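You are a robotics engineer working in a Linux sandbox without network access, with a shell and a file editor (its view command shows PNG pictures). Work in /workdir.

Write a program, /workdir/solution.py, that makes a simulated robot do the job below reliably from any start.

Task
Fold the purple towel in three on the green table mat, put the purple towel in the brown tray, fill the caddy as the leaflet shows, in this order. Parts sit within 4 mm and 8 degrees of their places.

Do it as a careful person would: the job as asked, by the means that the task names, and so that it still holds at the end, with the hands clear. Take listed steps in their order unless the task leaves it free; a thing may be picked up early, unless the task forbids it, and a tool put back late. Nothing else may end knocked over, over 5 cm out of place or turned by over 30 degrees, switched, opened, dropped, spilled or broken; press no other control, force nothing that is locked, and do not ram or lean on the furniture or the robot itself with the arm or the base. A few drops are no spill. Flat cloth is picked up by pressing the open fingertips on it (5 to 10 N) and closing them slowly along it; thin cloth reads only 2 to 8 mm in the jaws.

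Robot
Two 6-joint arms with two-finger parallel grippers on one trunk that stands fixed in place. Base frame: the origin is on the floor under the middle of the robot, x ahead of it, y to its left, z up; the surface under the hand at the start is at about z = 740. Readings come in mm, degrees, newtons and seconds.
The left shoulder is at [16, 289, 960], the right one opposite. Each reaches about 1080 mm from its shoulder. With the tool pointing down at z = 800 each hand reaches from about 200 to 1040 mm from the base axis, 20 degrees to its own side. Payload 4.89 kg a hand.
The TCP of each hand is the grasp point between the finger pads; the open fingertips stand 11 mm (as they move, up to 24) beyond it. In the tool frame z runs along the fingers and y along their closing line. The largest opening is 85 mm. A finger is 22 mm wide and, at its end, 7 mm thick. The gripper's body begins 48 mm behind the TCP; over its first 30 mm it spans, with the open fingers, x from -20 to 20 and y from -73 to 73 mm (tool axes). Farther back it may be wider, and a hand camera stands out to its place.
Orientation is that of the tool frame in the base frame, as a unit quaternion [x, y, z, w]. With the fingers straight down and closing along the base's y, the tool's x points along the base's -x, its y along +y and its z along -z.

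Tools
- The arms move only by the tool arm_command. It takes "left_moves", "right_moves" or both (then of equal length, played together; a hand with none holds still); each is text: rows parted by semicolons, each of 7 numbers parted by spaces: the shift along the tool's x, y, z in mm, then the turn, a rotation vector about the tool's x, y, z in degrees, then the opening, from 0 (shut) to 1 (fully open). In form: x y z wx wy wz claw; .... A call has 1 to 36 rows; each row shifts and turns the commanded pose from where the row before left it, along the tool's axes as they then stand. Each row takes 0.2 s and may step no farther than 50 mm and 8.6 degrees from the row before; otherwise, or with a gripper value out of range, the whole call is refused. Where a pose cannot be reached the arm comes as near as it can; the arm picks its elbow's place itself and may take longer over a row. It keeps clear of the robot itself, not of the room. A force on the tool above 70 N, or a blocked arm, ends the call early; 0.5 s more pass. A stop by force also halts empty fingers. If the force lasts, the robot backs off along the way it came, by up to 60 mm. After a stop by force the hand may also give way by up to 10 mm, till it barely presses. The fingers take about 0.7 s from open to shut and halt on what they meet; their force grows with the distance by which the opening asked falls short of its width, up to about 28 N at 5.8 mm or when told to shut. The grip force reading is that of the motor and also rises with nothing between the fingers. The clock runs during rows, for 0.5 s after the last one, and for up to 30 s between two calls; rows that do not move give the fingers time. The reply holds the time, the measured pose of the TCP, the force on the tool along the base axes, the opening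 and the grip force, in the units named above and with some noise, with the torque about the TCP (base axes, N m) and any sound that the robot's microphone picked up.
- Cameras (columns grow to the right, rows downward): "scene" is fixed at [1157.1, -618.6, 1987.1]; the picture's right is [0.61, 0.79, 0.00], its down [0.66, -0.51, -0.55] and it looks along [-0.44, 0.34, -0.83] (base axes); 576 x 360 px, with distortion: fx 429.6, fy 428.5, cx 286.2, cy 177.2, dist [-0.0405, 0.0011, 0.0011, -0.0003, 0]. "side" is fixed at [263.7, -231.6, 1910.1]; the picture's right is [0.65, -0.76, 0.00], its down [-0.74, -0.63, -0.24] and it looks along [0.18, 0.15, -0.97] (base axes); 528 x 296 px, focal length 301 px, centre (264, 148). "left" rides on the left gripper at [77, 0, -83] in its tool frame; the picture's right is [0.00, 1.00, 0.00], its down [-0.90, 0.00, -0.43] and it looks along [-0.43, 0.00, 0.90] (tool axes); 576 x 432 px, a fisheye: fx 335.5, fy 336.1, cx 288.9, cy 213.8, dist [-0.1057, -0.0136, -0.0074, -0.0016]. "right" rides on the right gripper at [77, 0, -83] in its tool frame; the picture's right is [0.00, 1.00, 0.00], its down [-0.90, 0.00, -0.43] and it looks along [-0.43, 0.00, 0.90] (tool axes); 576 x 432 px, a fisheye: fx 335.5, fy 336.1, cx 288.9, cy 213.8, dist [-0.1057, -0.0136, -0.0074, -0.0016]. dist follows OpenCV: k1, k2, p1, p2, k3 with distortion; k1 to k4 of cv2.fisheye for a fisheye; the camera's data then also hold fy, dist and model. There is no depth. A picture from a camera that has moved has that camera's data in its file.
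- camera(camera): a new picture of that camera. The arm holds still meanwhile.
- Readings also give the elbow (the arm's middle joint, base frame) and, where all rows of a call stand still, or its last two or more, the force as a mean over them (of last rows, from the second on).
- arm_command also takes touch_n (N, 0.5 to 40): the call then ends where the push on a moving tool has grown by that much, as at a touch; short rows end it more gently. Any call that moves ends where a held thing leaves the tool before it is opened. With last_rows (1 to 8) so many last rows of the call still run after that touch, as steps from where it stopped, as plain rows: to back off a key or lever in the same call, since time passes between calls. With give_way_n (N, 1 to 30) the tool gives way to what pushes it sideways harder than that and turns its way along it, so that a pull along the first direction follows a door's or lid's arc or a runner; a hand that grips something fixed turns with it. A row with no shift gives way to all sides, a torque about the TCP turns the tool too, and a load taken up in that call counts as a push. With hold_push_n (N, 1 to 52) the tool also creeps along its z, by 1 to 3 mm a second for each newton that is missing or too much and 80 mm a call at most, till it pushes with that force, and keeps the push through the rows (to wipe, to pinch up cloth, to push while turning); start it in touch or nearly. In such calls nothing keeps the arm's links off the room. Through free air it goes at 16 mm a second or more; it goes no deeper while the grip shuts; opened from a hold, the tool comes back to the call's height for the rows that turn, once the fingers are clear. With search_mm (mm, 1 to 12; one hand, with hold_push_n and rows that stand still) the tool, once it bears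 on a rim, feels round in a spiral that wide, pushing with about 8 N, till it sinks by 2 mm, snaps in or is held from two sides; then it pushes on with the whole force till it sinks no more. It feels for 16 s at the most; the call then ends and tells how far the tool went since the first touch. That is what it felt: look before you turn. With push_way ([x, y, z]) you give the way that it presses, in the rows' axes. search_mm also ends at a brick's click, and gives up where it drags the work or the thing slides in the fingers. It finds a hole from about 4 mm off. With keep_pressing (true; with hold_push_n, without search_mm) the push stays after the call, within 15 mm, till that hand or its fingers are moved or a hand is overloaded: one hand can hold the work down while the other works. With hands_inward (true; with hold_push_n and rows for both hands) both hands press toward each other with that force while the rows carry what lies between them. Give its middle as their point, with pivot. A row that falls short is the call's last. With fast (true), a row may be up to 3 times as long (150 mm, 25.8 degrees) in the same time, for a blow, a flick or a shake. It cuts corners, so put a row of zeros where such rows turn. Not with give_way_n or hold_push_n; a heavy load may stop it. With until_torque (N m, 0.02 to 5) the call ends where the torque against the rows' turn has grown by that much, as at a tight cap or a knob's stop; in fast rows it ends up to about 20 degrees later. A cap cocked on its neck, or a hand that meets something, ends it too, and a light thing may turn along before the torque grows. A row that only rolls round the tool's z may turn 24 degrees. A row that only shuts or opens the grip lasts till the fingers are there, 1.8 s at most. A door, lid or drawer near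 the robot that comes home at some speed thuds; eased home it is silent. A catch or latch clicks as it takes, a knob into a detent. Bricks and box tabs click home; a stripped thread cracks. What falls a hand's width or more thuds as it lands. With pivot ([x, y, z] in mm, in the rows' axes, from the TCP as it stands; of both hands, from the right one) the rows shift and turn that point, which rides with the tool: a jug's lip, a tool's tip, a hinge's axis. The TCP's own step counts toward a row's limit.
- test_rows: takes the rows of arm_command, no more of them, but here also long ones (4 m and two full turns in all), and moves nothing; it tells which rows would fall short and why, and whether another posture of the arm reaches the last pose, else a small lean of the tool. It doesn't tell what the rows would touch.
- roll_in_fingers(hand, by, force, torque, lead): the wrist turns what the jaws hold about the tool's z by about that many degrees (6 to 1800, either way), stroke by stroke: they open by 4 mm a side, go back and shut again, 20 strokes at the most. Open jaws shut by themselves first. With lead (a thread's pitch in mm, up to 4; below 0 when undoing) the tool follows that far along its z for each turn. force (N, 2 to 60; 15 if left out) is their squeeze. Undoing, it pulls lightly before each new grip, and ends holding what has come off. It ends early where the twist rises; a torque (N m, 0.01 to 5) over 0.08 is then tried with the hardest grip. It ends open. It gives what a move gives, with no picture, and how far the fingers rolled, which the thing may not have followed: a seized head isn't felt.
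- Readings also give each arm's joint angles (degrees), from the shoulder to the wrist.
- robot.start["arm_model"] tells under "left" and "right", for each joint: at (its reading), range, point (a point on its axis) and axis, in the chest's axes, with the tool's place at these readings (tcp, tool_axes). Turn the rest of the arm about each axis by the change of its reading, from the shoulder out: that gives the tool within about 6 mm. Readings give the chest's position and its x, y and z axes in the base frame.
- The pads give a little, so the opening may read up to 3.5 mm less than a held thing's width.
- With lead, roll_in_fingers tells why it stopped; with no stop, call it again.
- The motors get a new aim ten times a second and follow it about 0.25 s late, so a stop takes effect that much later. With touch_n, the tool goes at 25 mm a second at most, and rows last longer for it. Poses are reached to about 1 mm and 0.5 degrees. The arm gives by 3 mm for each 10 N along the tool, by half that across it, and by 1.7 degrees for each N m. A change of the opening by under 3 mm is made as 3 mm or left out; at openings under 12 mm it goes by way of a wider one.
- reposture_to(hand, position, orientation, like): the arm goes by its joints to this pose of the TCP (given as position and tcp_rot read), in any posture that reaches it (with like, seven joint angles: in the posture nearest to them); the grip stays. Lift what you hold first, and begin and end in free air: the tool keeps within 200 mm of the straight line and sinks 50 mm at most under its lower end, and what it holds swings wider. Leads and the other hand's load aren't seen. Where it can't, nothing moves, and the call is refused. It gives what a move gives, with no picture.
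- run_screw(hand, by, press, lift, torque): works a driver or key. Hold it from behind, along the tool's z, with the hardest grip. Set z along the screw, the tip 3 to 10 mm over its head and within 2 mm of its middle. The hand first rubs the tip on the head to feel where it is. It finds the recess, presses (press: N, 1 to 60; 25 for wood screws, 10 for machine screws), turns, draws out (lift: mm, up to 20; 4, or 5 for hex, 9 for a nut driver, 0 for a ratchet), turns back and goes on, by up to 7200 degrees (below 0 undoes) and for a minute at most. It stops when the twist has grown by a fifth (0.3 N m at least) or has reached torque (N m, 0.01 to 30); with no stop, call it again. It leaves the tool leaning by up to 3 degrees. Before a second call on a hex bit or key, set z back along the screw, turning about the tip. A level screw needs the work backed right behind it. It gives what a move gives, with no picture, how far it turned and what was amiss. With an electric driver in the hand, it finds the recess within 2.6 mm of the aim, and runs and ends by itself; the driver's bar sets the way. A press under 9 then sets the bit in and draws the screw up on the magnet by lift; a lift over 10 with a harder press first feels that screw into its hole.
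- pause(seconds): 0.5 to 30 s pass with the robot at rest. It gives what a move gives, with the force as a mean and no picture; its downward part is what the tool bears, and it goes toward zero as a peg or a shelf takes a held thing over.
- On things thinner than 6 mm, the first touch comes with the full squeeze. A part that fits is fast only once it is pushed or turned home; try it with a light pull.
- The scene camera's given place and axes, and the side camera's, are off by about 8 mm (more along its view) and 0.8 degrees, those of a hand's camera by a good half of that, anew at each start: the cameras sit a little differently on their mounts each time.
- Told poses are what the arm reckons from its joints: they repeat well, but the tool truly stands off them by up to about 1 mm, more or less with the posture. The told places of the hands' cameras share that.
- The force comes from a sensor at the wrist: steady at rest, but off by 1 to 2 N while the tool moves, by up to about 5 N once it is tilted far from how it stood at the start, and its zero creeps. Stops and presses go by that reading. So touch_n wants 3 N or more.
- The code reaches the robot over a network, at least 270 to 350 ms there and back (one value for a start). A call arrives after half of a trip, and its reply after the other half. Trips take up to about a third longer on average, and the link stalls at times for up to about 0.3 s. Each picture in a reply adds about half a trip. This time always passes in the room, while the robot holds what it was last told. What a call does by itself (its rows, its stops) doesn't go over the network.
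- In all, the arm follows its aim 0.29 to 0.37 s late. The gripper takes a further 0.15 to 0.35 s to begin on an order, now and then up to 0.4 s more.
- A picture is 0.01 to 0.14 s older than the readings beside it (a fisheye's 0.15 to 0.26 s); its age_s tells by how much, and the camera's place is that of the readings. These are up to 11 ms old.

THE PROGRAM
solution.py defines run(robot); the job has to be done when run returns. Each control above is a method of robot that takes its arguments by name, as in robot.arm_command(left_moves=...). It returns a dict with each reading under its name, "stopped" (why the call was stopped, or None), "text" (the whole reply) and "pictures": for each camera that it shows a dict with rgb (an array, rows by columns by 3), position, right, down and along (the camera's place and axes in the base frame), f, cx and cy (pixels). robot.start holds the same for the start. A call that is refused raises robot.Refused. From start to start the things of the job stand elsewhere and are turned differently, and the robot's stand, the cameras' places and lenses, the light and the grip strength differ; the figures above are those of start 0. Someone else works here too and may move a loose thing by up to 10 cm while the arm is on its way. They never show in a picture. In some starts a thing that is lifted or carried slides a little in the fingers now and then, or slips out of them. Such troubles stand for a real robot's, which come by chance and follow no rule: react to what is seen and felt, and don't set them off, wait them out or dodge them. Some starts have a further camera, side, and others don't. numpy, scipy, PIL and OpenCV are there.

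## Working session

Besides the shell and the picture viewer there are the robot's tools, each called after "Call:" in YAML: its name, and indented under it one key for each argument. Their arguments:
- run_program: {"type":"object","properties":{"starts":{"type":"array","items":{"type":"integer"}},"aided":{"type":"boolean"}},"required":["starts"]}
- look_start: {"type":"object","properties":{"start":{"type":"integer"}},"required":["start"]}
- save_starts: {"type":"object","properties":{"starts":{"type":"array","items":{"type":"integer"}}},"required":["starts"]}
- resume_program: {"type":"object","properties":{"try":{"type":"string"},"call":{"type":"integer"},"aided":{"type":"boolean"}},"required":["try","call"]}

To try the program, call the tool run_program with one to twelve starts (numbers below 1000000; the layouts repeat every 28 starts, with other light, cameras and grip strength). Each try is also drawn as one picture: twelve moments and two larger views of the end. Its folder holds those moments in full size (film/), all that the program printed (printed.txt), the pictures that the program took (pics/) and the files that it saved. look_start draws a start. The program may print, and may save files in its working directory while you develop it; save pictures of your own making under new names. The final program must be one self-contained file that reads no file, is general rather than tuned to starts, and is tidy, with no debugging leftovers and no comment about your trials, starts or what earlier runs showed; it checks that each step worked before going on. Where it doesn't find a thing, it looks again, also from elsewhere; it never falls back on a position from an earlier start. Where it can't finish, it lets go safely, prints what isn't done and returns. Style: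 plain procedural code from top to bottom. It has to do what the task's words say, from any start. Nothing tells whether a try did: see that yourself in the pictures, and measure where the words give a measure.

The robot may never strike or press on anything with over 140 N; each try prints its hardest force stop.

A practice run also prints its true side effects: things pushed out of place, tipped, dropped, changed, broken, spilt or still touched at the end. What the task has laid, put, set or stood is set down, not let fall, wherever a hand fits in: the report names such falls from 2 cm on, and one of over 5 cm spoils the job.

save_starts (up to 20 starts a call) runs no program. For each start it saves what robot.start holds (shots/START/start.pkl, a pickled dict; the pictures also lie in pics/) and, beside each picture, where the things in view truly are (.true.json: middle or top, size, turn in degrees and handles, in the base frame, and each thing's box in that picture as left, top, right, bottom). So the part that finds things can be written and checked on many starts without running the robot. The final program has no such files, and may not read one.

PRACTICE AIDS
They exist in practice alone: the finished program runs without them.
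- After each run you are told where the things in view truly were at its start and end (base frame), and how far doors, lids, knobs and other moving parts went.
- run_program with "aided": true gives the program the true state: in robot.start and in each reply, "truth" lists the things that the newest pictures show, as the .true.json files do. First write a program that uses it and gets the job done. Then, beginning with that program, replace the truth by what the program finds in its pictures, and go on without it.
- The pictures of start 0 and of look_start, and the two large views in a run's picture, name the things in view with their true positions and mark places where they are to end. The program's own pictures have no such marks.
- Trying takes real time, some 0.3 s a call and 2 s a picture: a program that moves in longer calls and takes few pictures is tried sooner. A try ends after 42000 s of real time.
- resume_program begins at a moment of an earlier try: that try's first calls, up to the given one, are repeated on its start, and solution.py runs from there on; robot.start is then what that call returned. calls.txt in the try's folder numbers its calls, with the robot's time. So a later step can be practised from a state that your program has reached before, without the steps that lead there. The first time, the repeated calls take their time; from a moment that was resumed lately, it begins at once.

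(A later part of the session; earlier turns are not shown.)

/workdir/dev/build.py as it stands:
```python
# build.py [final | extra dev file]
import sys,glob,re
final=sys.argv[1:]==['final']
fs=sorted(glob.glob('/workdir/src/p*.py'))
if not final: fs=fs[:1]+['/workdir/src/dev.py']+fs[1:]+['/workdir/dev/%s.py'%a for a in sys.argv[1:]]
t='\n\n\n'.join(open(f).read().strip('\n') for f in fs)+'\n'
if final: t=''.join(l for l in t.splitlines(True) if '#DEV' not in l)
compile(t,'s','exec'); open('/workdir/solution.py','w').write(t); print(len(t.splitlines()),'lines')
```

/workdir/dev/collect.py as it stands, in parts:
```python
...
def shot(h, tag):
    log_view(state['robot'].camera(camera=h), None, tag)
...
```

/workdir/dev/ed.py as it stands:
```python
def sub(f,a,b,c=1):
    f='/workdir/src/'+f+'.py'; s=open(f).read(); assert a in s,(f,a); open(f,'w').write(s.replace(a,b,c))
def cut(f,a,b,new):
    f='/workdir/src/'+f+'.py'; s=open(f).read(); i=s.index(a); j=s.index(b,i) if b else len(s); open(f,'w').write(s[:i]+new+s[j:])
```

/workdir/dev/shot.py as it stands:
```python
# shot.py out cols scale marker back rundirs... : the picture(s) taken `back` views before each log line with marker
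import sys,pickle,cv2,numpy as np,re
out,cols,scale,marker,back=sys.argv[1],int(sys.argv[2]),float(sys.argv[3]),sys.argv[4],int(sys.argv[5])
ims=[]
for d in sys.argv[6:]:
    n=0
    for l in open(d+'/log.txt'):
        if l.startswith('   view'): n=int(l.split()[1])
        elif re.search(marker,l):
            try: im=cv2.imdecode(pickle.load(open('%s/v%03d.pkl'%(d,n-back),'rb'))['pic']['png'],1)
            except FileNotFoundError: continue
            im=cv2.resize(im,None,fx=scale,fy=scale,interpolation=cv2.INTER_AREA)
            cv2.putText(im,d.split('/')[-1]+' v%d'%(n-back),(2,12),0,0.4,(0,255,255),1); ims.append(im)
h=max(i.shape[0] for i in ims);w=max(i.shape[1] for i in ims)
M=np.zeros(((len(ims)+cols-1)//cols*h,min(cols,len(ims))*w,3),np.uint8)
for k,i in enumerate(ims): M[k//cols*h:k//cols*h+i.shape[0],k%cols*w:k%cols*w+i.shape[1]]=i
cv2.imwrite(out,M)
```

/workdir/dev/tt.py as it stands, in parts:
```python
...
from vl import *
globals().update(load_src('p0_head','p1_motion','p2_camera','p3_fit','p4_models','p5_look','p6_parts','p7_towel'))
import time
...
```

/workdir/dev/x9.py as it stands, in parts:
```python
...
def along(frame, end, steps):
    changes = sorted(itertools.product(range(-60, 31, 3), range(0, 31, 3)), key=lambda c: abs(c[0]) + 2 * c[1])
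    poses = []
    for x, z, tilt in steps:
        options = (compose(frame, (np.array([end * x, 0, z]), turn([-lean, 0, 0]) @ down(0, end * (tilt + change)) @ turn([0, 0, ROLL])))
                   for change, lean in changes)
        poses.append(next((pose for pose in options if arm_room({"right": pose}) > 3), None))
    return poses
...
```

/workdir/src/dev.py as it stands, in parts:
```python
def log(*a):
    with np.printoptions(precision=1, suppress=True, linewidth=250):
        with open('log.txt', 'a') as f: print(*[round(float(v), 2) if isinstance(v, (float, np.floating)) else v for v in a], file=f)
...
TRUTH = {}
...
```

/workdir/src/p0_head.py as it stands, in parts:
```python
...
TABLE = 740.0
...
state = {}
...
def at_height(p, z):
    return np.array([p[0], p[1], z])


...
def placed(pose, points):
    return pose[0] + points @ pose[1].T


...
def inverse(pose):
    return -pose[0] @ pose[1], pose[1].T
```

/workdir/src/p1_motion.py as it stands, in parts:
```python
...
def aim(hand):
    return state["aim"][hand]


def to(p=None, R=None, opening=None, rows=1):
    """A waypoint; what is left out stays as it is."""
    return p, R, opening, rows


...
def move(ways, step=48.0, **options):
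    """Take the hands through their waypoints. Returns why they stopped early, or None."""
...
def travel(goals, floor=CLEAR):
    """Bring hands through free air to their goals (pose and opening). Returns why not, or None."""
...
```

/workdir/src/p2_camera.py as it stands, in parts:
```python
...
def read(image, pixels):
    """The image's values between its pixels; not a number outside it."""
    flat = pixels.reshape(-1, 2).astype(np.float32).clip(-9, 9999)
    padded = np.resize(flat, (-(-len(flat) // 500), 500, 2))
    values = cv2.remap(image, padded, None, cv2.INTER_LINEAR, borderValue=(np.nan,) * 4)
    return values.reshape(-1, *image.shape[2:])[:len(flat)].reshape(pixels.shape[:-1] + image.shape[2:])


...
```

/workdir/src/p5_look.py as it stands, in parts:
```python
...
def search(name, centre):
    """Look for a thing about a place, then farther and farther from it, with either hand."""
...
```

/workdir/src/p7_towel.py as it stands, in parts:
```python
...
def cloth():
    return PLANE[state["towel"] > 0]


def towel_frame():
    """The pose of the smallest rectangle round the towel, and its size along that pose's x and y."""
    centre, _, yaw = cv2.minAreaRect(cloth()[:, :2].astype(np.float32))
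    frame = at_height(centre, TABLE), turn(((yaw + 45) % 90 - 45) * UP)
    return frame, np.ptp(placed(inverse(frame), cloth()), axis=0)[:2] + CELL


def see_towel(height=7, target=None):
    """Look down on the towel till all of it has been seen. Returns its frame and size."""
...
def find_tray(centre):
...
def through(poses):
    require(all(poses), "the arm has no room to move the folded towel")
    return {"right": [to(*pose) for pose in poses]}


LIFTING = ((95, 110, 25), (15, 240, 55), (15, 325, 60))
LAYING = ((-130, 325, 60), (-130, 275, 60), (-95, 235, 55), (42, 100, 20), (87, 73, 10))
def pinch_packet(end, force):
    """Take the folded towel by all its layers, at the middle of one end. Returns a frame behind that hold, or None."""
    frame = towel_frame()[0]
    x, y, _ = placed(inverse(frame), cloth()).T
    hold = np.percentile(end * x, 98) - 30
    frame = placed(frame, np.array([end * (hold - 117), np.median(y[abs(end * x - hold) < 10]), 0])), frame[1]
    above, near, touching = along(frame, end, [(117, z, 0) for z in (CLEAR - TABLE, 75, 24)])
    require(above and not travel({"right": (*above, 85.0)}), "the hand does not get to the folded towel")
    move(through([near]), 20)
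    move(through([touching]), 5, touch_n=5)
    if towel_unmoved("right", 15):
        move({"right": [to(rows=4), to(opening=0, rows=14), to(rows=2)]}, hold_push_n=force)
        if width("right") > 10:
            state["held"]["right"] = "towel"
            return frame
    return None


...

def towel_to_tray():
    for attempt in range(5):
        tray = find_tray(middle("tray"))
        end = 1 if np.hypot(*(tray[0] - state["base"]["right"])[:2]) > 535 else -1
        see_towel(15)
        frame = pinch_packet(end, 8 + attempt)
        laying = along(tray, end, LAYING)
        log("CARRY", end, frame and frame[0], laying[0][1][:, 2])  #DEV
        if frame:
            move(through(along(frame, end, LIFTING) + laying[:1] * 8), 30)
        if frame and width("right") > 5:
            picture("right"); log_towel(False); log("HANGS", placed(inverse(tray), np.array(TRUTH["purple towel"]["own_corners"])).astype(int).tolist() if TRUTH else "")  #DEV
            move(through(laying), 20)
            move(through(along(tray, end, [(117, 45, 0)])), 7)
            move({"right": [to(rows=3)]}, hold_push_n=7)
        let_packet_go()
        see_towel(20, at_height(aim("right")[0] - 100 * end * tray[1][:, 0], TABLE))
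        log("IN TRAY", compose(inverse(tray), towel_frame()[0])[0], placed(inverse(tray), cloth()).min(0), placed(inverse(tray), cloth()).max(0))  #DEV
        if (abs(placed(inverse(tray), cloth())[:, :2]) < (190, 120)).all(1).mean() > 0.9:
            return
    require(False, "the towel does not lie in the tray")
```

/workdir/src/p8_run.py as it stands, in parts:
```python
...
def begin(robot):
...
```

View /tmp/a.png

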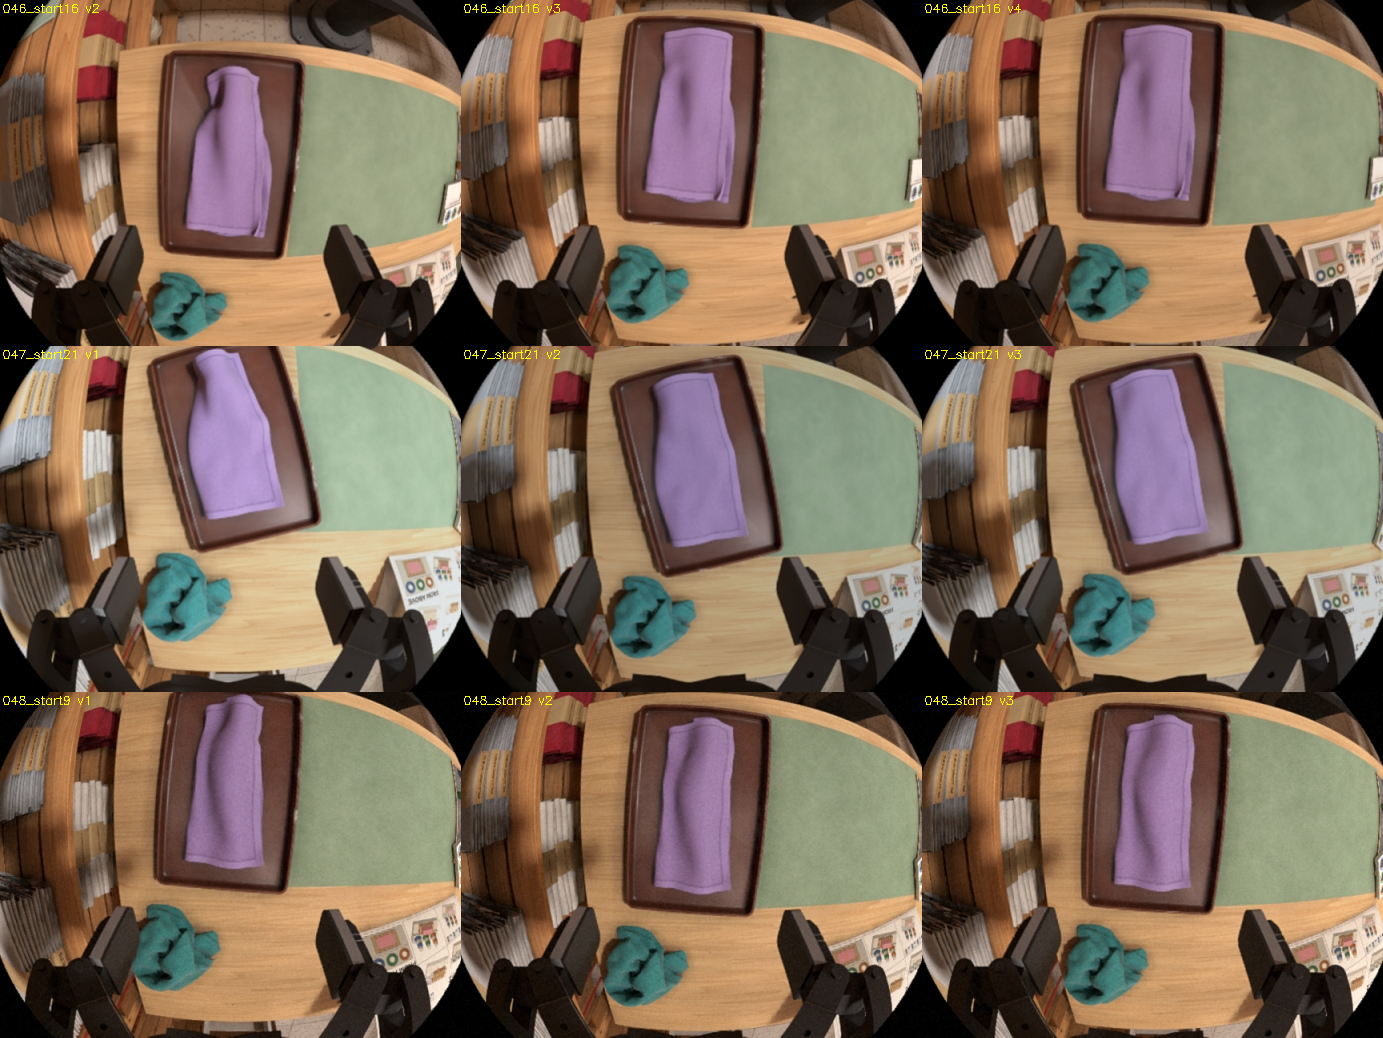

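```bash
cd /workdir && python3 - <<'EOF'
import sys; sys.path.insert(0,'dev')
from ed import *
sub('p7_towel','''def towel_to_tray():
''','''def smooth_packet(tray, end):
    """Stroke the end that was gathered in the fingers outward, to the breadth of the rest."""
    x, y, _ = placed(inverse(tray), cloth()).T
    line = np.percentile(end * x, 98) - 30
    gathered = y[abs(end * x - line) < 10]
    stroke = np.clip((np.ptp(y[end * x < np.median(end * x)]) - np.ptp(gathered)) / 2 + 6, 10, 36)
    log("SMOOTH", np.ptp(gathered), stroke)  #DEV
    for side in (1, -1):
        first = np.max(side * gathered) - 16
        frame = placed(tray, np.array([0, side * first, 0])), tray[1]
        above, near, touching = poses = along(frame, end, [(line, z, 0) for z in (110, 80, 35)])
        if all(poses) and line < 155 and first + stroke < 90 and not travel({"right": (*above, 12.0)}, above[0][2]):
            move(through([near]), 20)
            move(through([touching]), 5, touch_n=4)
            move({"right": [to(rows=4), to(aim("right")[0] + side * stroke * tray[1][:, 1])]}, 5, hold_push_n=5)
            move({"right": [to(at_height(aim("right")[0], above[0][2]))]}, 30)


def towel_to_tray():
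''')
sub('p7_towel','''.mean() > 0.9:
            return
''','''.mean() > 0.9:
            return smooth_packet(tray, end)
''')
sub('p7_towel','''not travel({"right": (*above, 85.0)}), "the hand does not''','''not travel({"right": (*above, PACKET_OPENING)}), "the hand does not''')
sub('p7_towel','''LIFTING = (''','''PACKET_OPENING = 85.0
LIFTING = (''')
EOF
cat dev/x9.py | head -60; cat dev/l9.sh
```

```text
ROLL, OPEN, INSET = 90, 70.0, 50
def shape(tag=''):
    t = TRUTH['purple towel']; h = np.array(t['corners']); log('SHAPE', tag, np.sort(np.linalg.norm(h - np.roll(h, 1, 0), axis=1)).astype(int), t['top_z'], t['lies_open'])
def along(frame, end, steps):
    changes = sorted(itertools.product(range(-60, 31, 3), range(0, 31, 3)), key=lambda c: abs(c[0]) + 2 * c[1])
    poses = []
    for x, z, tilt in steps:
        options = (compose(frame, (np.array([end * x, 0, z]), turn([-lean, 0, 0]) @ down(0, end * (tilt + change)) @ turn([0, 0, ROLL])))
                   for change, lean in changes)
        poses.append(next((pose for pose in options if arm_room({"right": pose}) > 3), None))
    return poses
def pinch_packet(end, force):
    frame = towel_frame()[0]; shape('before')
    x, y, _ = placed(inverse(frame), cloth()).T
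    hold = np.percentile(end * x, 98) - INSET
    frame = placed(frame, np.array([end * (hold - 117), np.median(y[abs(end * x - hold) < 10]), 0])), frame[1]
    above, near, touching = along(frame, end, [(117, z, 0) for z in (CLEAR - TABLE, 75, 13 + tip_reach(OPEN))])
    require(above and not travel({"right": (*above, OPEN)}), "the hand does not get to the folded towel")
    move(through([near]), 20)
    move(through([touching]), 5, touch_n=5)
    move({"right": [to(rows=4), to(opening=0, rows=14), to(rows=2)]}, hold_push_n=force)
    picture('right'); log('PIC')
    state["held"]["right"] = "towel"
    return frame
def carry_once():
    tray = find_tray(middle("tray"))
    end = 1 if np.hypot(*(tray[0] - state["base"]["right"])[:2]) > 535 else -1
    see_towel(15)
    frame = pinch_packet(end, 8)
    d = INSET - 30
    laying = along(tray, end, [(x - d * (x > 0), z - d * (x < 0), t) for x, z, t in LAYING])
    move(through(along(frame, end, LIFTING) + laying[:1] * 8), 30)
    picture('right'); log('PIC'); log_view(state['robot'].camera(camera='scene')); log('PIC')
    move(through(laying), 20)
    move(through(along(tray, end, [(117 - d, 45, 0)])), 7)
    move({"right": [to(rows=3)]}, hold_push_n=7)
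    picture('right'); log('PIC')
    let_packet_go()
    see_towel(20, at_height(aim("right")[0] - 100 * end * tray[1][:, 0], TABLE)); shape('after')
def run(robot):
    begin(robot)
    c = at_height(aim('right')[0], TABLE)
    see_towel(15, c); state["table end"] = c[1] - 700
    find_tray(c - (0, 450, 0))
    carry_once()
d=$(ls -d /workdir/runs/* | tail -1); grep -E "SHAPE|hold_push|left the" $d/log.txt | sed -E 's/ e \[[^]]*\]//g; s/  +/ /g' | cut -c1-100; python3 /workdir/dev/shot.py /tmp/a.png 6 0.45 'SHAPE|PIC' 0 $d
```

```bash
cd /workdir && cat > dev/x11.py <<'EOF'
PACKET_OPENING = 58.0
def shape(tag=''):
    t = TRUTH['purple towel']; h = np.array(t['corners']); o = np.array(t['own_corners'])
    log('SHAPE', tag, np.sort(np.linalg.norm(h - np.roll(h, 1, 0), axis=1)).astype(int), 'overlap', int(np.linalg.norm((o[0]-o[3])[:2])), int(np.linalg.norm((o[1]-o[2])[:2])), t['top_z'], t['lies_open'])
_sm = smooth_packet
def smooth_packet(tray, end):
    shape('laid'); _sm(tray, end); see_towel(20); shape('smooth')
def run(robot):
    begin(robot)
    c = at_height(aim('right')[0], TABLE)
    see_towel(15, c); c = towel_frame()[0][0]; state["table end"] = c[1] - 600; shape('before')
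    find_tray(c - (0, 400, 0))
    towel_to_tray()
EOF
python3 dev/build.py x11
```

```text
1602 lines
```

Call:
resume_program:
  try: "039_start21"
  call: 123
  aided: true

```text
start 21: the program ran to its end; ended at 411 s after 40 calls; force stops 0; side effects: none; picture: runs/049_start21/film.png
truly, at the start (base frame, mm): purple towel middle [555.0, -159.0, 743.0], its own corners [[399.0, -383.0, 744.0], [697.0, -386.0, 743.0], [705.0, 56.0, 745.0], [407.0, 59.0, 743.0]], 100% lying open; green table mat top [555.0, -160.0, 740.0], turned -90.0 degrees; tray top [568.0, -557.0, 745.0], turned -76.0 degrees; white soap caddy middle [695.0, 164.0, 759.0], turned 159.0 degrees; slatted drainer middle [422.0, 225.0, 756.0], turned -90.0 degrees; pink soap middle [570.0, 28.0, 755.0], turned -143.0 degrees; small orange bottle middle [430.0, 27.0, 781.0], turned -56.0 degrees; small green bottle middle [466.0, 148.0, 784.0], turned 159.0 degrees; small blue bottle middle [493.0, 213.0, 784.0], turned 127.0 degrees; brown tray middle [568.0, -557.0, 754.0], turned -76.0 degrees; caddy board middle [540.0, 185.0, 744.0], turned -90.0 degrees; green linen box middle [710.0, 370.0, 775.0], turned -90.0 degrees
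truly, at the end (base frame, mm): purple towel middle [559.0, -580.0, 759.0], its own corners [[404.0, -532.0, 759.0], [696.0, -484.0, 748.0], [693.0, -529.0, 754.0], [416.0, -605.0, 759.0]], 31% lying open; green table mat top [555.0, -160.0, 740.0], turned -90.0 degrees; tray top [568.0, -557.0, 745.0], turned -76.0 degrees; white soap caddy middle [695.0, 164.0, 759.0], turned 159.0 degrees; slatted drainer middle [422.0, 225.0, 756.0], turned -90.0 degrees; pink soap middle [578.0, 237.0, 757.0], turned -150.0 degrees; small orange bottle middle [539.0, 121.0, 784.0], turned -55.0 degrees; small green bottle middle [466.0, 148.0, 784.0], turned 159.0 degrees; small blue bottle middle [493.0, 213.0, 784.0], turned 127.0 degrees; green linen box middle [710.0, 370.0, 775.0], turned -90.0 degrees; brown tray middle [568.0, -557.0, 754.0], turned -76.0 degrees; caddy board middle [540.0, 185.0, 744.0], turned -90.0 degrees; banded pack of pillowcases middle [478.0, -936.0, 967.0], turned 179.0 degrees; banded pack of pillowcases middle [478.0, -936.0, 932.0], turned -178.0 degrees; banded pack of pillowcases middle [477.0, -936.0, 897.0], turned -178.0 degrees; teal t-shirt middle [890.0, -663.0, 770.0], its own corners (two of the hem, then the upper outer ends) [[836.0, -679.0, 741.0], [848.0, -617.0, 741.0], [872.0, -567.0, 741.0], [935.0, -681.0, 741.0]], the middle of its top edge [878.0, -612.0, 773.0], 21% lying open
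```

Call:
resume_program:
  try: "039_start16"
  call: 142
  aided: true

```text
start 16: the program ran to its end; ended at 469 s after 41 calls; force stops 0; side effects: none; picture: runs/050_start16/film.png
truly, at the start (base frame, mm): purple towel middle [555.0, -109.0, 743.0], its own corners [[399.0, -333.0, 744.0], [697.0, -336.0, 743.0], [705.0, 106.0, 745.0], [407.0, 109.0, 742.0]], 100% lying open; green table mat top [555.0, -110.0, 740.0], turned -90.0 degrees; tray top [540.0, -508.0, 745.0], turned -94.0 degrees; white soap caddy middle [647.0, 152.0, 759.0], turned -85.0 degrees; slatted drainer middle [405.0, 286.0, 756.0], turned 102.0 degrees; pink soap middle [422.0, 180.0, 757.0], turned 0.0 degrees; small orange bottle middle [540.0, 152.0, 784.0], turned -107.0 degrees; small green bottle middle [413.0, 98.0, 781.0], turned 20.0 degrees; small blue bottle middle [604.0, 263.0, 784.0], turned -64.0 degrees; green linen box middle [634.0, 424.0, 775.0], turned -87.0 degrees; caddy board middle [540.0, 235.0, 744.0], turned -90.0 degrees; brown tray middle [540.0, -508.0, 754.0], turned -94.0 degrees; leaflet middle [912.0, 57.0, 873.0], turned -90.0 degrees
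truly, at the end (base frame, mm): purple towel middle [535.0, -525.0, 761.0], its own corners [[400.0, -432.0, 748.0], [678.0, -501.0, 776.0], [658.0, -607.0, 755.0], [396.0, -534.0, 753.0]], 29% lying open; green table mat top [555.0, -110.0, 740.0], turned -90.0 degrees; tray top [540.0, -508.0, 745.0], turned -94.0 degrees; white soap caddy middle [647.0, 152.0, 759.0], turned -85.0 degrees; slatted drainer middle [405.0, 286.0, 756.0], turned 102.0 degrees; pink soap middle [422.0, 180.0, 757.0], turned 0.0 degrees; small orange bottle middle [540.0, 152.0, 784.0], turned -107.0 degrees; small green bottle middle [514.0, 222.0, 784.0], turned 19.0 degrees; small blue bottle middle [604.0, 263.0, 784.0], turned -64.0 degrees; green linen box middle [634.0, 424.0, 775.0], turned -87.0 degrees; caddy board middle [540.0, 235.0, 744.0], turned -90.0 degrees; brown tray middle [540.0, -508.0, 754.0], turned -94.0 degrees; banded pack of pillowcases middle [478.0, -886.0, 967.0], turned 179.0 degrees; banded pack of pillowcases middle [478.0, -886.0, 932.0], turned -178.0 degrees
```

Call:
resume_program:
  try: "039_start18"
  call: 96
  aided: true

```text
start 18: the program ran to its end; ended at 326 s after 35 calls; force stops 0; side effects: none; picture: runs/051_start18/film.png
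truly, at the start (base frame, mm): purple towel middle [455.0, -109.0, 743.0], its own corners [[299.0, -333.0, 744.0], [597.0, -336.0, 743.0], [605.0, 106.0, 744.0], [307.0, 109.0, 743.0]], 100% lying open; green table mat top [455.0, -110.0, 740.0], turned -90.0 degrees; tray top [457.0, -491.0, 745.0], turned -77.0 degrees; white soap caddy middle [520.0, 195.0, 759.0], turned -121.0 degrees; slatted drainer middle [325.0, 278.0, 756.0], turned -89.0 degrees; pink soap middle [321.0, 87.0, 755.0], turned -82.0 degrees; small orange bottle middle [392.0, 248.0, 784.0], turned 36.0 degrees; small green bottle middle [357.0, 197.0, 784.0], turned -171.0 degrees; small blue bottle middle [388.0, 376.0, 753.0], turned -179.0 degrees; caddy board middle [444.0, 241.0, 744.0], turned -89.0 degrees; leaflet middle [805.0, 52.0, 873.0], turned -87.0 degrees; green linen box middle [610.0, 420.0, 775.0], turned -90.0 degrees; brown tray middle [457.0, -491.0, 754.0], turned -77.0 degrees
truly, at the end (base frame, mm): purple towel middle [452.0, -496.0, 760.0], its own corners [[299.0, -457.0, 749.0], [569.0, -426.0, 748.0], [598.0, -522.0, 754.0], [316.0, -565.0, 748.0]], 29% lying open; green table mat top [455.0, -110.0, 740.0], turned -90.0 degrees; tray top [457.0, -491.0, 745.0], turned -77.0 degrees; white soap caddy middle [520.0, 195.0, 759.0], turned -121.0 degrees; slatted drainer middle [325.0, 278.0, 756.0], turned -89.0 degrees; pink soap middle [442.0, 291.0, 757.0], turned -90.0 degrees; small orange bottle middle [392.0, 248.0, 784.0], turned 36.0 degrees; small green bottle middle [357.0, 197.0, 784.0], turned -171.0 degrees; small blue bottle middle [388.0, 376.0, 753.0], turned -179.0 degrees; green linen box middle [610.0, 420.0, 775.0], turned -90.0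 degrees; caddy board middle [444.0, 241.0, 744.0], turned -89.0 degrees; brown tray middle [457.0, -491.0, 754.0], turned -77.0 degrees
```

```bash
cd /workdir && D=$(ls -d runs/* | tail -3); for d in $D; do grep -E "SHAPE|SMOOTH|'hold_push_n': [89]" $d/log.txt | sed -E 's/ e \[[^]]*\]//g; s/  +/ /g' | cut -c1-120; done; python3 dev/shot.py /tmp/a.png 3 0.7 SHAPE 0 $D
```

```text
SHAPE before [138 139 293 294] overlap 74 69 767.0 0.34
 t=352.5 r [ 442.5 -147.5 773.6] F [0.9 1.8 8.1] w 13.2 {'hold_push_n': 8} 
SHAPE laid [131 135 273 292] overlap 72 45 787.0 0.31
SMOOTH 134.89 12.43
SHAPE smooth [135 136 276 296] overlap 73 45 786.0 0.31
SHAPE before [145 150 288 294] overlap 112 113 772.0 0.37
 t=405.6 r [440.5 -8.1 775.4] F [-1.3 0. 7.9] w 12.9 {'hold_push_n': 8} 
SHAPE laid [118 144 263 275] overlap 96 108 789.0 0.28
SMOOTH 118.55 22.52
SHAPE smooth [128 144 264 276] overlap 102 107 787.0 0.29
SHAPE before [149 154 286 294] overlap 117 124 767.0 0.37
 t=279.4 r [345.6 -4.3 775.9] F [-0.6 2. 7.9] w 10.8 {'hold_push_n': 8} 
SHAPE laid [107 110 271 292] overlap 107 100 787.0 0.29
SMOOTH 133.87 10.0
SHAPE smooth [109 110 271 294] overlap 109 100 786.0 0.29
```

View /tmp/a.png

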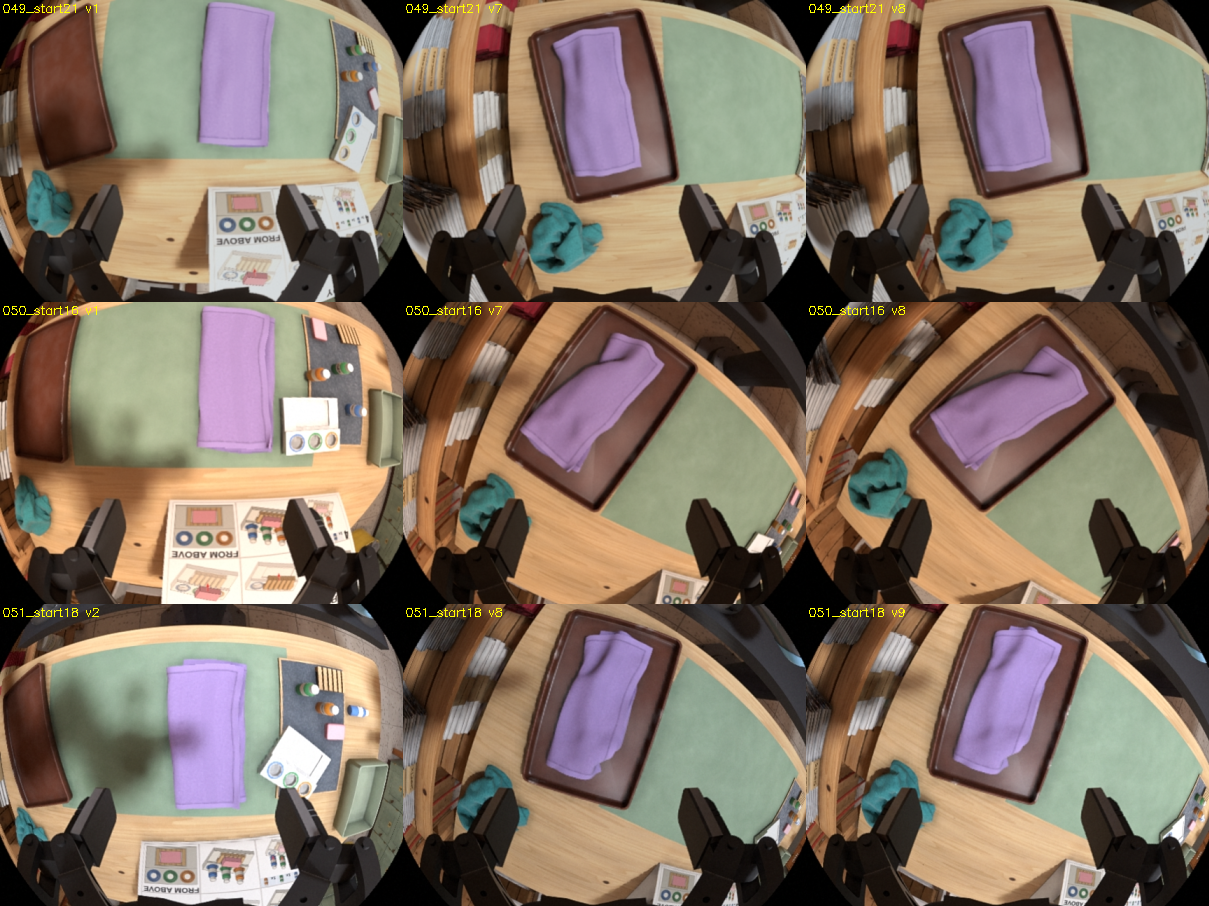

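```bash
cd /workdir && sed -i 's/^PACKET_OPENING = 58.0/PACKET_OPENING = 72.0/' dev/x11.py && python3 dev/build.py x11 && cat > dev/l11.sh <<'EOF'
cd /workdir; D=$(ls -d runs/* | tail -3); for d in $D; do grep -E "SHAPE|SMOOTH|'hold_push_n': [89]" $d/log.txt | sed -E 's/ e \[[^]]*\]//g; s/  +/ /g' | cut -c1-120; done; python3 dev/shot.py /tmp/a.png 3 0.6 SHAPE 0 $D
EOF
```

```text
1602 lines
```

Call:
resume_program:
  try: "039_start21"
  call: 123
  aided: true

```text
start 21: the program ran to its end; ended at 412 s after 39 calls; force stops 0; side effects: none; picture: runs/052_start21/film.png
truly, at the start (base frame, mm): purple towel middle [555.0, -159.0, 743.0], its own corners [[399.0, -383.0, 744.0], [697.0, -386.0, 743.0], [705.0, 56.0, 745.0], [407.0, 59.0, 743.0]], 100% lying open; green table mat top [555.0, -160.0, 740.0], turned -90.0 degrees; tray top [568.0, -557.0, 745.0], turned -76.0 degrees; white soap caddy middle [695.0, 164.0, 759.0], turned 159.0 degrees; slatted drainer middle [422.0, 225.0, 756.0], turned -90.0 degrees; pink soap middle [570.0, 28.0, 755.0], turned -143.0 degrees; small orange bottle middle [430.0, 27.0, 781.0], turned -56.0 degrees; small green bottle middle [466.0, 148.0, 784.0], turned 159.0 degrees; small blue bottle middle [493.0, 213.0, 784.0], turned 127.0 degrees; brown tray middle [568.0, -557.0, 754.0], turned -76.0 degrees; caddy board middle [540.0, 185.0, 744.0], turned -90.0 degrees; green linen box middle [710.0, 370.0, 775.0], turned -90.0 degrees
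truly, at the end (base frame, mm): purple towel middle [560.0, -575.0, 760.0], its own corners [[396.0, -541.0, 748.0], [684.0, -471.0, 755.0], [699.0, -538.0, 760.0], [417.0, -596.0, 775.0]], 30% lying open; green table mat top [555.0, -160.0, 740.0], turned -90.0 degrees; tray top [568.0, -557.0, 745.0], turned -76.0 degrees; white soap caddy middle [695.0, 164.0, 759.0], turned 159.0 degrees; slatted drainer middle [422.0, 225.0, 756.0], turned -90.0 degrees; pink soap middle [578.0, 237.0, 757.0], turned -150.0 degrees; small orange bottle middle [539.0, 121.0, 784.0], turned -55.0 degrees; small green bottle middle [466.0, 148.0, 784.0], turned 159.0 degrees; small blue bottle middle [493.0, 213.0, 784.0], turned 127.0 degrees; green linen box middle [710.0, 370.0, 775.0], turned -90.0 degrees; brown tray middle [568.0, -557.0, 754.0], turned -76.0 degrees; caddy board middle [540.0, 185.0, 744.0], turned -90.0 degrees; banded pack of pillowcases middle [478.0, -936.0, 967.0], turned 179.0 degrees; banded pack of pillowcases middle [478.0, -936.0, 932.0], turned -178.0 degrees; banded pack of pillowcases middle [477.0, -936.0, 897.0], turned -178.0 degrees
```

Call:
resume_program:
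  try: "039_start16"
  call: 142
  aided: true

```text
start 16: the program ran to its end; ended at 467 s after 40 calls; force stops 0; side effects: none; picture: runs/053_start16/film.png
truly, at the start (base frame, mm): purple towel middle [555.0, -109.0, 743.0], its own corners [[399.0, -333.0, 744.0], [697.0, -336.0, 743.0], [705.0, 106.0, 745.0], [407.0, 109.0, 742.0]], 100% lying open; green table mat top [555.0, -110.0, 740.0], turned -90.0 degrees; tray top [540.0, -508.0, 745.0], turned -94.0 degrees; white soap caddy middle [647.0, 152.0, 759.0], turned -85.0 degrees; slatted drainer middle [405.0, 286.0, 756.0], turned 102.0 degrees; pink soap middle [422.0, 180.0, 757.0], turned 0.0 degrees; small orange bottle middle [540.0, 152.0, 784.0], turned -107.0 degrees; small green bottle middle [413.0, 98.0, 781.0], turned 20.0 degrees; small blue bottle middle [604.0, 263.0, 784.0], turned -64.0 degrees; green linen box middle [634.0, 424.0, 775.0], turned -87.0 degrees; caddy board middle [540.0, 235.0, 744.0], turned -90.0 degrees; brown tray middle [540.0, -508.0, 754.0], turned -94.0 degrees; leaflet middle [912.0, 57.0, 873.0], turned -90.0 degrees
truly, at the end (base frame, mm): purple towel middle [539.0, -515.0, 758.0], its own corners [[394.0, -449.0, 748.0], [681.0, -485.0, 769.0], [668.0, -583.0, 754.0], [404.0, -558.0, 754.0]], 33% lying open; green table mat top [555.0, -110.0, 740.0], turned -90.0 degrees; tray top [540.0, -508.0, 745.0], turned -94.0 degrees; white soap caddy middle [647.0, 152.0, 759.0], turned -85.0 degrees; slatted drainer middle [405.0, 286.0, 756.0], turned 102.0 degrees; pink soap middle [422.0, 180.0, 757.0], turned 0.0 degrees; small orange bottle middle [540.0, 152.0, 784.0], turned -107.0 degrees; small green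 bottle middle [514.0, 222.0, 784.0], turned 19.0 degrees; small blue bottle middle [604.0, 263.0, 784.0], turned -64.0 degrees; green linen box middle [634.0, 424.0, 775.0], turned -87.0 degrees; caddy board middle [540.0, 235.0, 744.0], turned -90.0 degrees; brown tray middle [540.0, -508.0, 754.0], turned -94.0 degrees; banded pack of pillowcases middle [478.0, -886.0, 967.0], turned 179.0 degrees
```

Call:
resume_program:
  try: "039_start18"
  call: 96
  aided: true

```text
start 18: the program ran to its end; ended at 323 s after 34 calls; force stops 0; side effects: none; picture: runs/054_start18/film.png
truly, at the start (base frame, mm): purple towel middle [455.0, -109.0, 743.0], its own corners [[299.0, -333.0, 744.0], [597.0, -336.0, 743.0], [605.0, 106.0, 744.0], [307.0, 109.0, 743.0]], 100% lying open; green table mat top [455.0, -110.0, 740.0], turned -90.0 degrees; tray top [457.0, -491.0, 745.0], turned -77.0 degrees; white soap caddy middle [520.0, 195.0, 759.0], turned -121.0 degrees; slatted drainer middle [325.0, 278.0, 756.0], turned -89.0 degrees; pink soap middle [321.0, 87.0, 755.0], turned -82.0 degrees; small orange bottle middle [392.0, 248.0, 784.0], turned 36.0 degrees; small green bottle middle [357.0, 197.0, 784.0], turned -171.0 degrees; small blue bottle middle [388.0, 376.0, 753.0], turned -179.0 degrees; caddy board middle [444.0, 241.0, 744.0], turned -89.0 degrees; leaflet middle [805.0, 52.0, 873.0], turned -87.0 degrees; green linen box middle [610.0, 420.0, 775.0], turned -90.0 degrees; brown tray middle [457.0, -491.0, 754.0], turned -77.0 degrees
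truly, at the end (base frame, mm): purple towel middle [456.0, -493.0, 756.0], its own corners [[303.0, -439.0, 749.0], [590.0, -414.0, 773.0], [593.0, -536.0, 755.0], [311.0, -549.0, 750.0]], 33% lying open; green table mat top [455.0, -110.0, 740.0], turned -90.0 degrees; tray top [457.0, -491.0, 745.0], turned -77.0 degrees; white soap caddy middle [520.0, 195.0, 759.0], turned -121.0 degrees; slatted drainer middle [325.0, 278.0, 756.0], turned -89.0 degrees; pink soap middle [442.0, 291.0, 757.0], turned -90.0 degrees; small orange bottle middle [392.0, 248.0, 784.0], turned 36.0 degrees; small green bottle middle [357.0, 197.0, 784.0], turned -171.0 degrees; small blue bottle middle [388.0, 376.0, 753.0], turned -179.0 degrees; green linen box middle [610.0, 420.0, 775.0], turned -90.0 degrees; caddy board middle [444.0, 241.0, 744.0], turned -89.0 degrees; brown tray middle [457.0, -491.0, 754.0], turned -77.0 degrees
```

```bash
bash /workdir/dev/l11.sh
```

```text
SHAPE before [138 139 293 294] overlap 74 69 767.0 0.34
 t=351.3 r [ 442.6 -147.8 772.6] F [0.2 1.4 7.6] w 15.6 {'hold_push_n': 8} 
SHAPE laid [109 143 279 294] overlap 60 67 786.0 0.3
SMOOTH 115.05 22.36
SHAPE smooth [113 144 282 296] overlap 58 68 785.0 0.3
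SHAPE before [145 150 288 294] overlap 112 113 772.0 0.37
 t=404.1 r [440.6 -8.2 772.7] F [0.1 0.2 8.1] w 11.9 {'hold_push_n': 8} 
SHAPE laid [104 153 274 300] overlap 91 98 789.0 0.31
SMOOTH 108.57 33.75
SHAPE smooth [116 154 276 300] overlap 109 98 785.0 0.33
SHAPE before [149 154 286 294] overlap 117 124 767.0 0.37
 t=277.8 r [345. -4.7 773.6] F [ 0.9 -3.4 9.3] w 11.6 {'hold_push_n': 8} 
SHAPE laid [129 144 279 285] overlap 103 122 784.0 0.33
SMOOTH 133.42 19.29
SHAPE smooth [137 143 276 284] overlap 110 122 779.0 0.33
```

View /tmp/a.png

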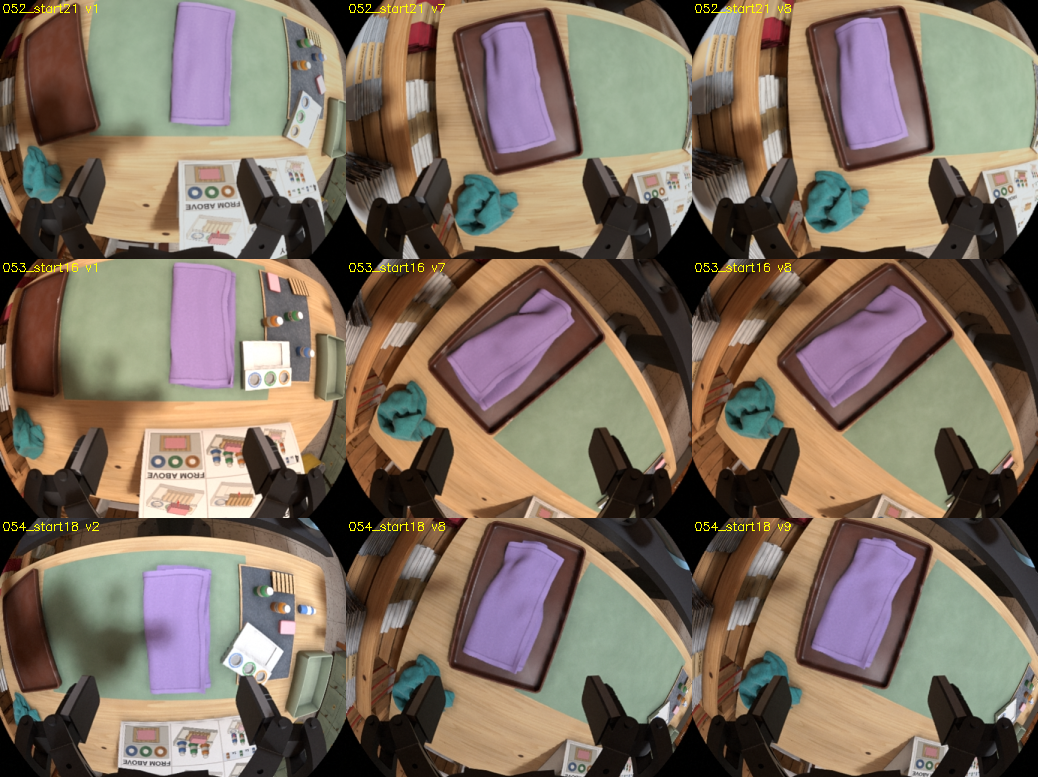

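```bash
cd /workdir && for d in runs/039_*; do echo -n "$d: "; grep -B1 "^CARRY" $d/log.txt | grep -oE " w [0-9.]+" | tr '\n' ' '; python3 - $d <<'EOF'
import sys,re,numpy as np
L=open(sys.argv[1]+'/log.txt').read().split('\n')
i=[k for k,l in enumerate(L) if l.startswith('CARRY ')][0]
t=[l for l in L[:i] if l.startswith('TOWEL true')][-1]
o=np.array(eval(re.search(r'true (\[\[.*?\]\])',t).group(1))); print('overlap',np.linalg.norm((o[0]-o[3])[:2]).round(),np.linalg.norm((o[1]-o[2])[:2]).round(), t.split()[-2:])
EOF
done; grep -vE "^   (t=|view|detect|found|chang)" runs/039_start21/log.txt | sed -n '/^STATE/,/^CARRY/p' | cut -c1-200
```

```text
runs/039_start0:  w 15.2 overlap 143.0 64.0 ['773.0', '0.36']
runs/039_start10:  w 15.6 overlap 124.0 127.0 ['772.0', '0.36']
runs/039_start15:  w 18.9 overlap 155.0 126.0 ['764.0', '0.39']
runs/039_start16:  w 14.9  w 44.6 overlap 113.0 113.0 ['772.0', '0.37']
runs/039_start18:  w 14.4 overlap 118.0 125.0 ['767.0', '0.37']
runs/039_start21:  w 17.6 overlap 74.0 69.0 ['767.0', '0.34']
runs/039_start23: runs/039_start3:  w 14.4 overlap 122.0 136.0 ['768.0', '0.35']
runs/039_start4:  w 26.7  w 12.7 overlap 442.0 442.0 ['745.0', '1.0']
runs/039_start7:  w 15.6 overlap 62.0 71.0 ['769.0', '0.35']
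runs/039_start8:  w 16.5 overlap 123.0 135.0 ['770.0', '0.34']
runs/039_start9:  w 13.6 overlap 85.0 105.0 ['770.0', '0.39']
STATE 3 450.92 248.22 252.3 235.22
PINCH 1 [-131.1  121.3] [194.3 200.3] 0
ARC 1 30 [-100.8 -103.8]
FORCED SLIP 1.0 10 right
TOWEL seen [ 551.3 -164.9] yaw -1.62 [307.6 420.7] fill 0.8
TOWEL true [[398, -367, 744], [697, -370, 743], [669, -88, 768], [421, 60, 743]] hull [[398, -367], [697, -370], [700, -88], [421, 60]] 772.0 0.83
SQUARE? 236.68 329.68 [307.6 420.7] 0.8
STATE 3 420.74 172.7 252.73 235.22
PINCH -1 [-130.3  126.1] [-188.9 -183.7] 0
HANG -1 452.53
TOWEL seen [ 558.7 -203.7] yaw -2.8 [308.3 451.7] fill 0.93
TOWEL true [[404, -416, 743], [690, -407, 775], [713, 13, 746], [418, 23, 748]] hull [[404, -416], [690, -407], [713, 13], [418, 23]] 775.0 1.0
STATE 3 451.74 247.53 251.82 235.22
PINCH 1 [-130.6  118.5] [193.7 195.8] 0
ARC 1 30 [-102.8 -103.8]
TOWEL seen [ 553.9 -262.9] yaw -2.95 [309.7 291.4] fill 0.94
TOWEL true [[400, -395, 743], [693, -403, 759], [702, -194, 765], [410, -181, 757]] hull [[400, -395], [693, -403], [714, -125], [423, -112]] 765.0 0.67
SQUARE? 236.68 329.68 [309.7 291.4] 0.94
STATE 2 291.37 253.23 255.02 235.22
PINCH -1 [-130.3  125.2] [-124.1 -124.7] 20
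SLIDE 1 38 97.69 135.69
TOWEL seen [ 555.4 -227. ] yaw -2.12 [309.4 291.1] fill 0.94
TOWEL true [[403, -362, 743], [699, -371, 743], [705, -158, 765], [410, -149, 756]] hull [[403, -362], [699, -371], [715, -88], [424, -76]] 765.0 0.66
PINCH -1 [-131.4  123.4] [-124.1 -122.6] 0
ARC -1 -30 [120.3 119.3]
TOWEL seen [ 558.3 -154.3] yaw -3.73 [310.3 150.1] fill 0.92
TOWEL true [[419, -69, 762], [710, -91, 767], [705, -160, 755], [411, -143, 754]] hull [[412, -208], [705, -226], [713, -88], [419, -69]] 767.0 0.34
SQUARE? 115.84 188.84 [310.3 150.1] 0.92
TOWEL seen [ 557.8 -155.2] yaw -3.42 [306.7 145.8] fill 0.93
TOWEL true [[419, -69, 762], [710, -91, 767], [705, -160, 755], [411, -143, 754]] hull [[412, -208], [705, -226], [713, -88], [419, -69]] 767.0 0.34
CARRY -1 [ 560.1 -155.   740. ] [-0.7 -0.2 -0.7]Traceback (most recent call last):
  File "<stdin>", line 3, in <module>
IndexError: list index out of range
```

```bash
cd /workdir && cat > dev/flaps.py <<'EOF'
# flaps.py rundirs: after each un-slipped arc, how far the carried corners lie from the fold, and the loss of length
import sys,re,numpy as np
for d in sys.argv[1:]:
    L=open(d+'/log.txt').read().split('\n'); out=[]
    for i,l in enumerate(L):
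        if l.startswith('ARC'):
            j=next((k for k in range(i,len(L)) if L[k].startswith('TOWEL true')),None)
            if j is None or any('SLIP' in x or 'left the' in x for x in L[i:j]): continue
            side=int(l.split()[1]); m=re.findall(r'(\[\[.*?\]\])',L[j]); o=np.array(eval(m[0])); h=np.array(eval(m[1]))
            w=re.findall(r' w ([0-9.]+)',L[i-1]); v=[x for x in L[:j] if x.startswith('   view')][-1].split()[1]
            if side==1:
                hs=h[np.argsort(h[:,1])[2:]]; hs=hs[np.argsort(hs[:,0])]
                base=hs[:,1]-o[:2,1]; flap=hs[:,1]-o[[3,2],1]
                out.append('v%s lean%s w%s flap %s loss %s'%(v,l.split()[2],'/'.join(w),flap,442-base-flap))
    print(d.split('/')[-1],' | '.join(out))
EOF
python3 dev/flaps.py runs/03[3-9]_*; python3 dev/shot.py /tmp/a.png 4 0.6 '^STATE 2' 0 runs/039_start{0,21,7,9,10,3} 
```

```text
033_start15 
034_start0 v18 lean30 w4.0/3.6 flap [77 99] loss [82 84]
034_start1 
034_start16 v12 lean30 w2.6/5.9 flap [137 132] loss [17 13]
034_start26 v16 lean20 w4.4/3.9 flap [96 96] loss [77 68]
034_start27 v9 lean30 w4.0/4.0 flap [ 70 133] loss [90 28]
034_start8 
035_start1 v18 lean10 w4.0/4.4 flap [ 56 113] loss [136  53]
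035_start12 v19 lean30 w4.8/3.6 flap [125 122] loss [18 13]
035_start13 v19 lean30 w4.3/4.0 flap [119 121] loss [20 20]
035_start14 v19 lean30 w4.5/4.8 flap [130 135] loss [12  8]
035_start19 v18 lean30 w4.1/3.7 flap [138 137] loss [7 5]
035_start2 v18 lean30 w4.3/4.1 flap [139 136] loss [11 27]
035_start23 v31 lean15 w3.6/4.0 flap [69 88] loss [184 138] | v46 lean15 w8.3/4.3 flap [128 131] loss [98 51]
035_start24 v26 lean30 w3.6/4.8 flap [119 120] loss [16 16]
035_start25 v20 lean30 w6.4/6.1 flap [120 116] loss [24 20]
035_start5 
035_start6 v19 lean30 w4.8/8.3 flap [121 119] loss [13 10]
035_start8 v24 lean25 w6.4/6.7 flap [ 88 124] loss [181 105]
036_start13 
036_start14 
036_start17 
036_start201 
036_start22 
036_start24 
036_start25 
036_start5 
037_start8 
038_start1 v26 lean10 w4.8/4.0 flap [133 131] loss [40 14]
038_start11 v13 lean30 w6.4/3.6 flap [130 133] loss [16 14]
038_start13 v17 lean30 w4.3/4.0 flap [127 123] loss [24 37]
038_start14 v27 lean25 w7.6/3.6 flap [135 133] loss [25 20]
038_start17 v17 lean30 w6.3/4.1 flap [68 93] loss [86 83]
038_start20 v15 lean30 w4.0/3.2 flap [136 132] loss [21 21]
038_start22 v19 lean30 w4.1/4.4 flap [129 133] loss [19 17]
038_start26 v21 lean25 w3.9/5.2 flap [75 66] loss [88 93]
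038_start27 v13 lean30 w4.0/4.0 flap [76 59] loss [ 81 101]
038_start3 v25 lean20 w3.5/3.5 flap [134 126] loss [41 33]
038_start5 
038_start6 v15 lean30 w4.4/4.4 flap [126 122] loss [19 19]
039_start0 v21 lean30 w7.6/4.0 flap [125 138] loss [24 32]
039_start10 v25 lean30 w5.2/7.2 flap [46 99] loss [107  49]
039_start15 v15 lean30 w4.0/4.0 flap [119 117] loss [20 23]
039_start16 v21 lean30 w3.6/4.0 flap [69 53] loss [ 78 121]
039_start18 v15 lean30 w3.6/2.4 flap [59 62] loss [99 98]
039_start21 v23 lean30 w5.2/4.0 flap [69 69] loss [90 95]
039_start23 
039_start3 v23 lean25 w4.0/3.5 flap [132 130] loss [37 13]
039_start4 v26 lean30 w5.6/5.6 flap [137 133] loss [ 9 26]
039_start7 v23 lean30 w4.0/4.3 flap [68 71] loss [94 90]
039_start8 v33 lean30 w8.1/3.1 flap [128 130] loss [24 23]
039_start9 v19 lean30 w4.4/3.7 flap [113 124] loss [22 17]
```

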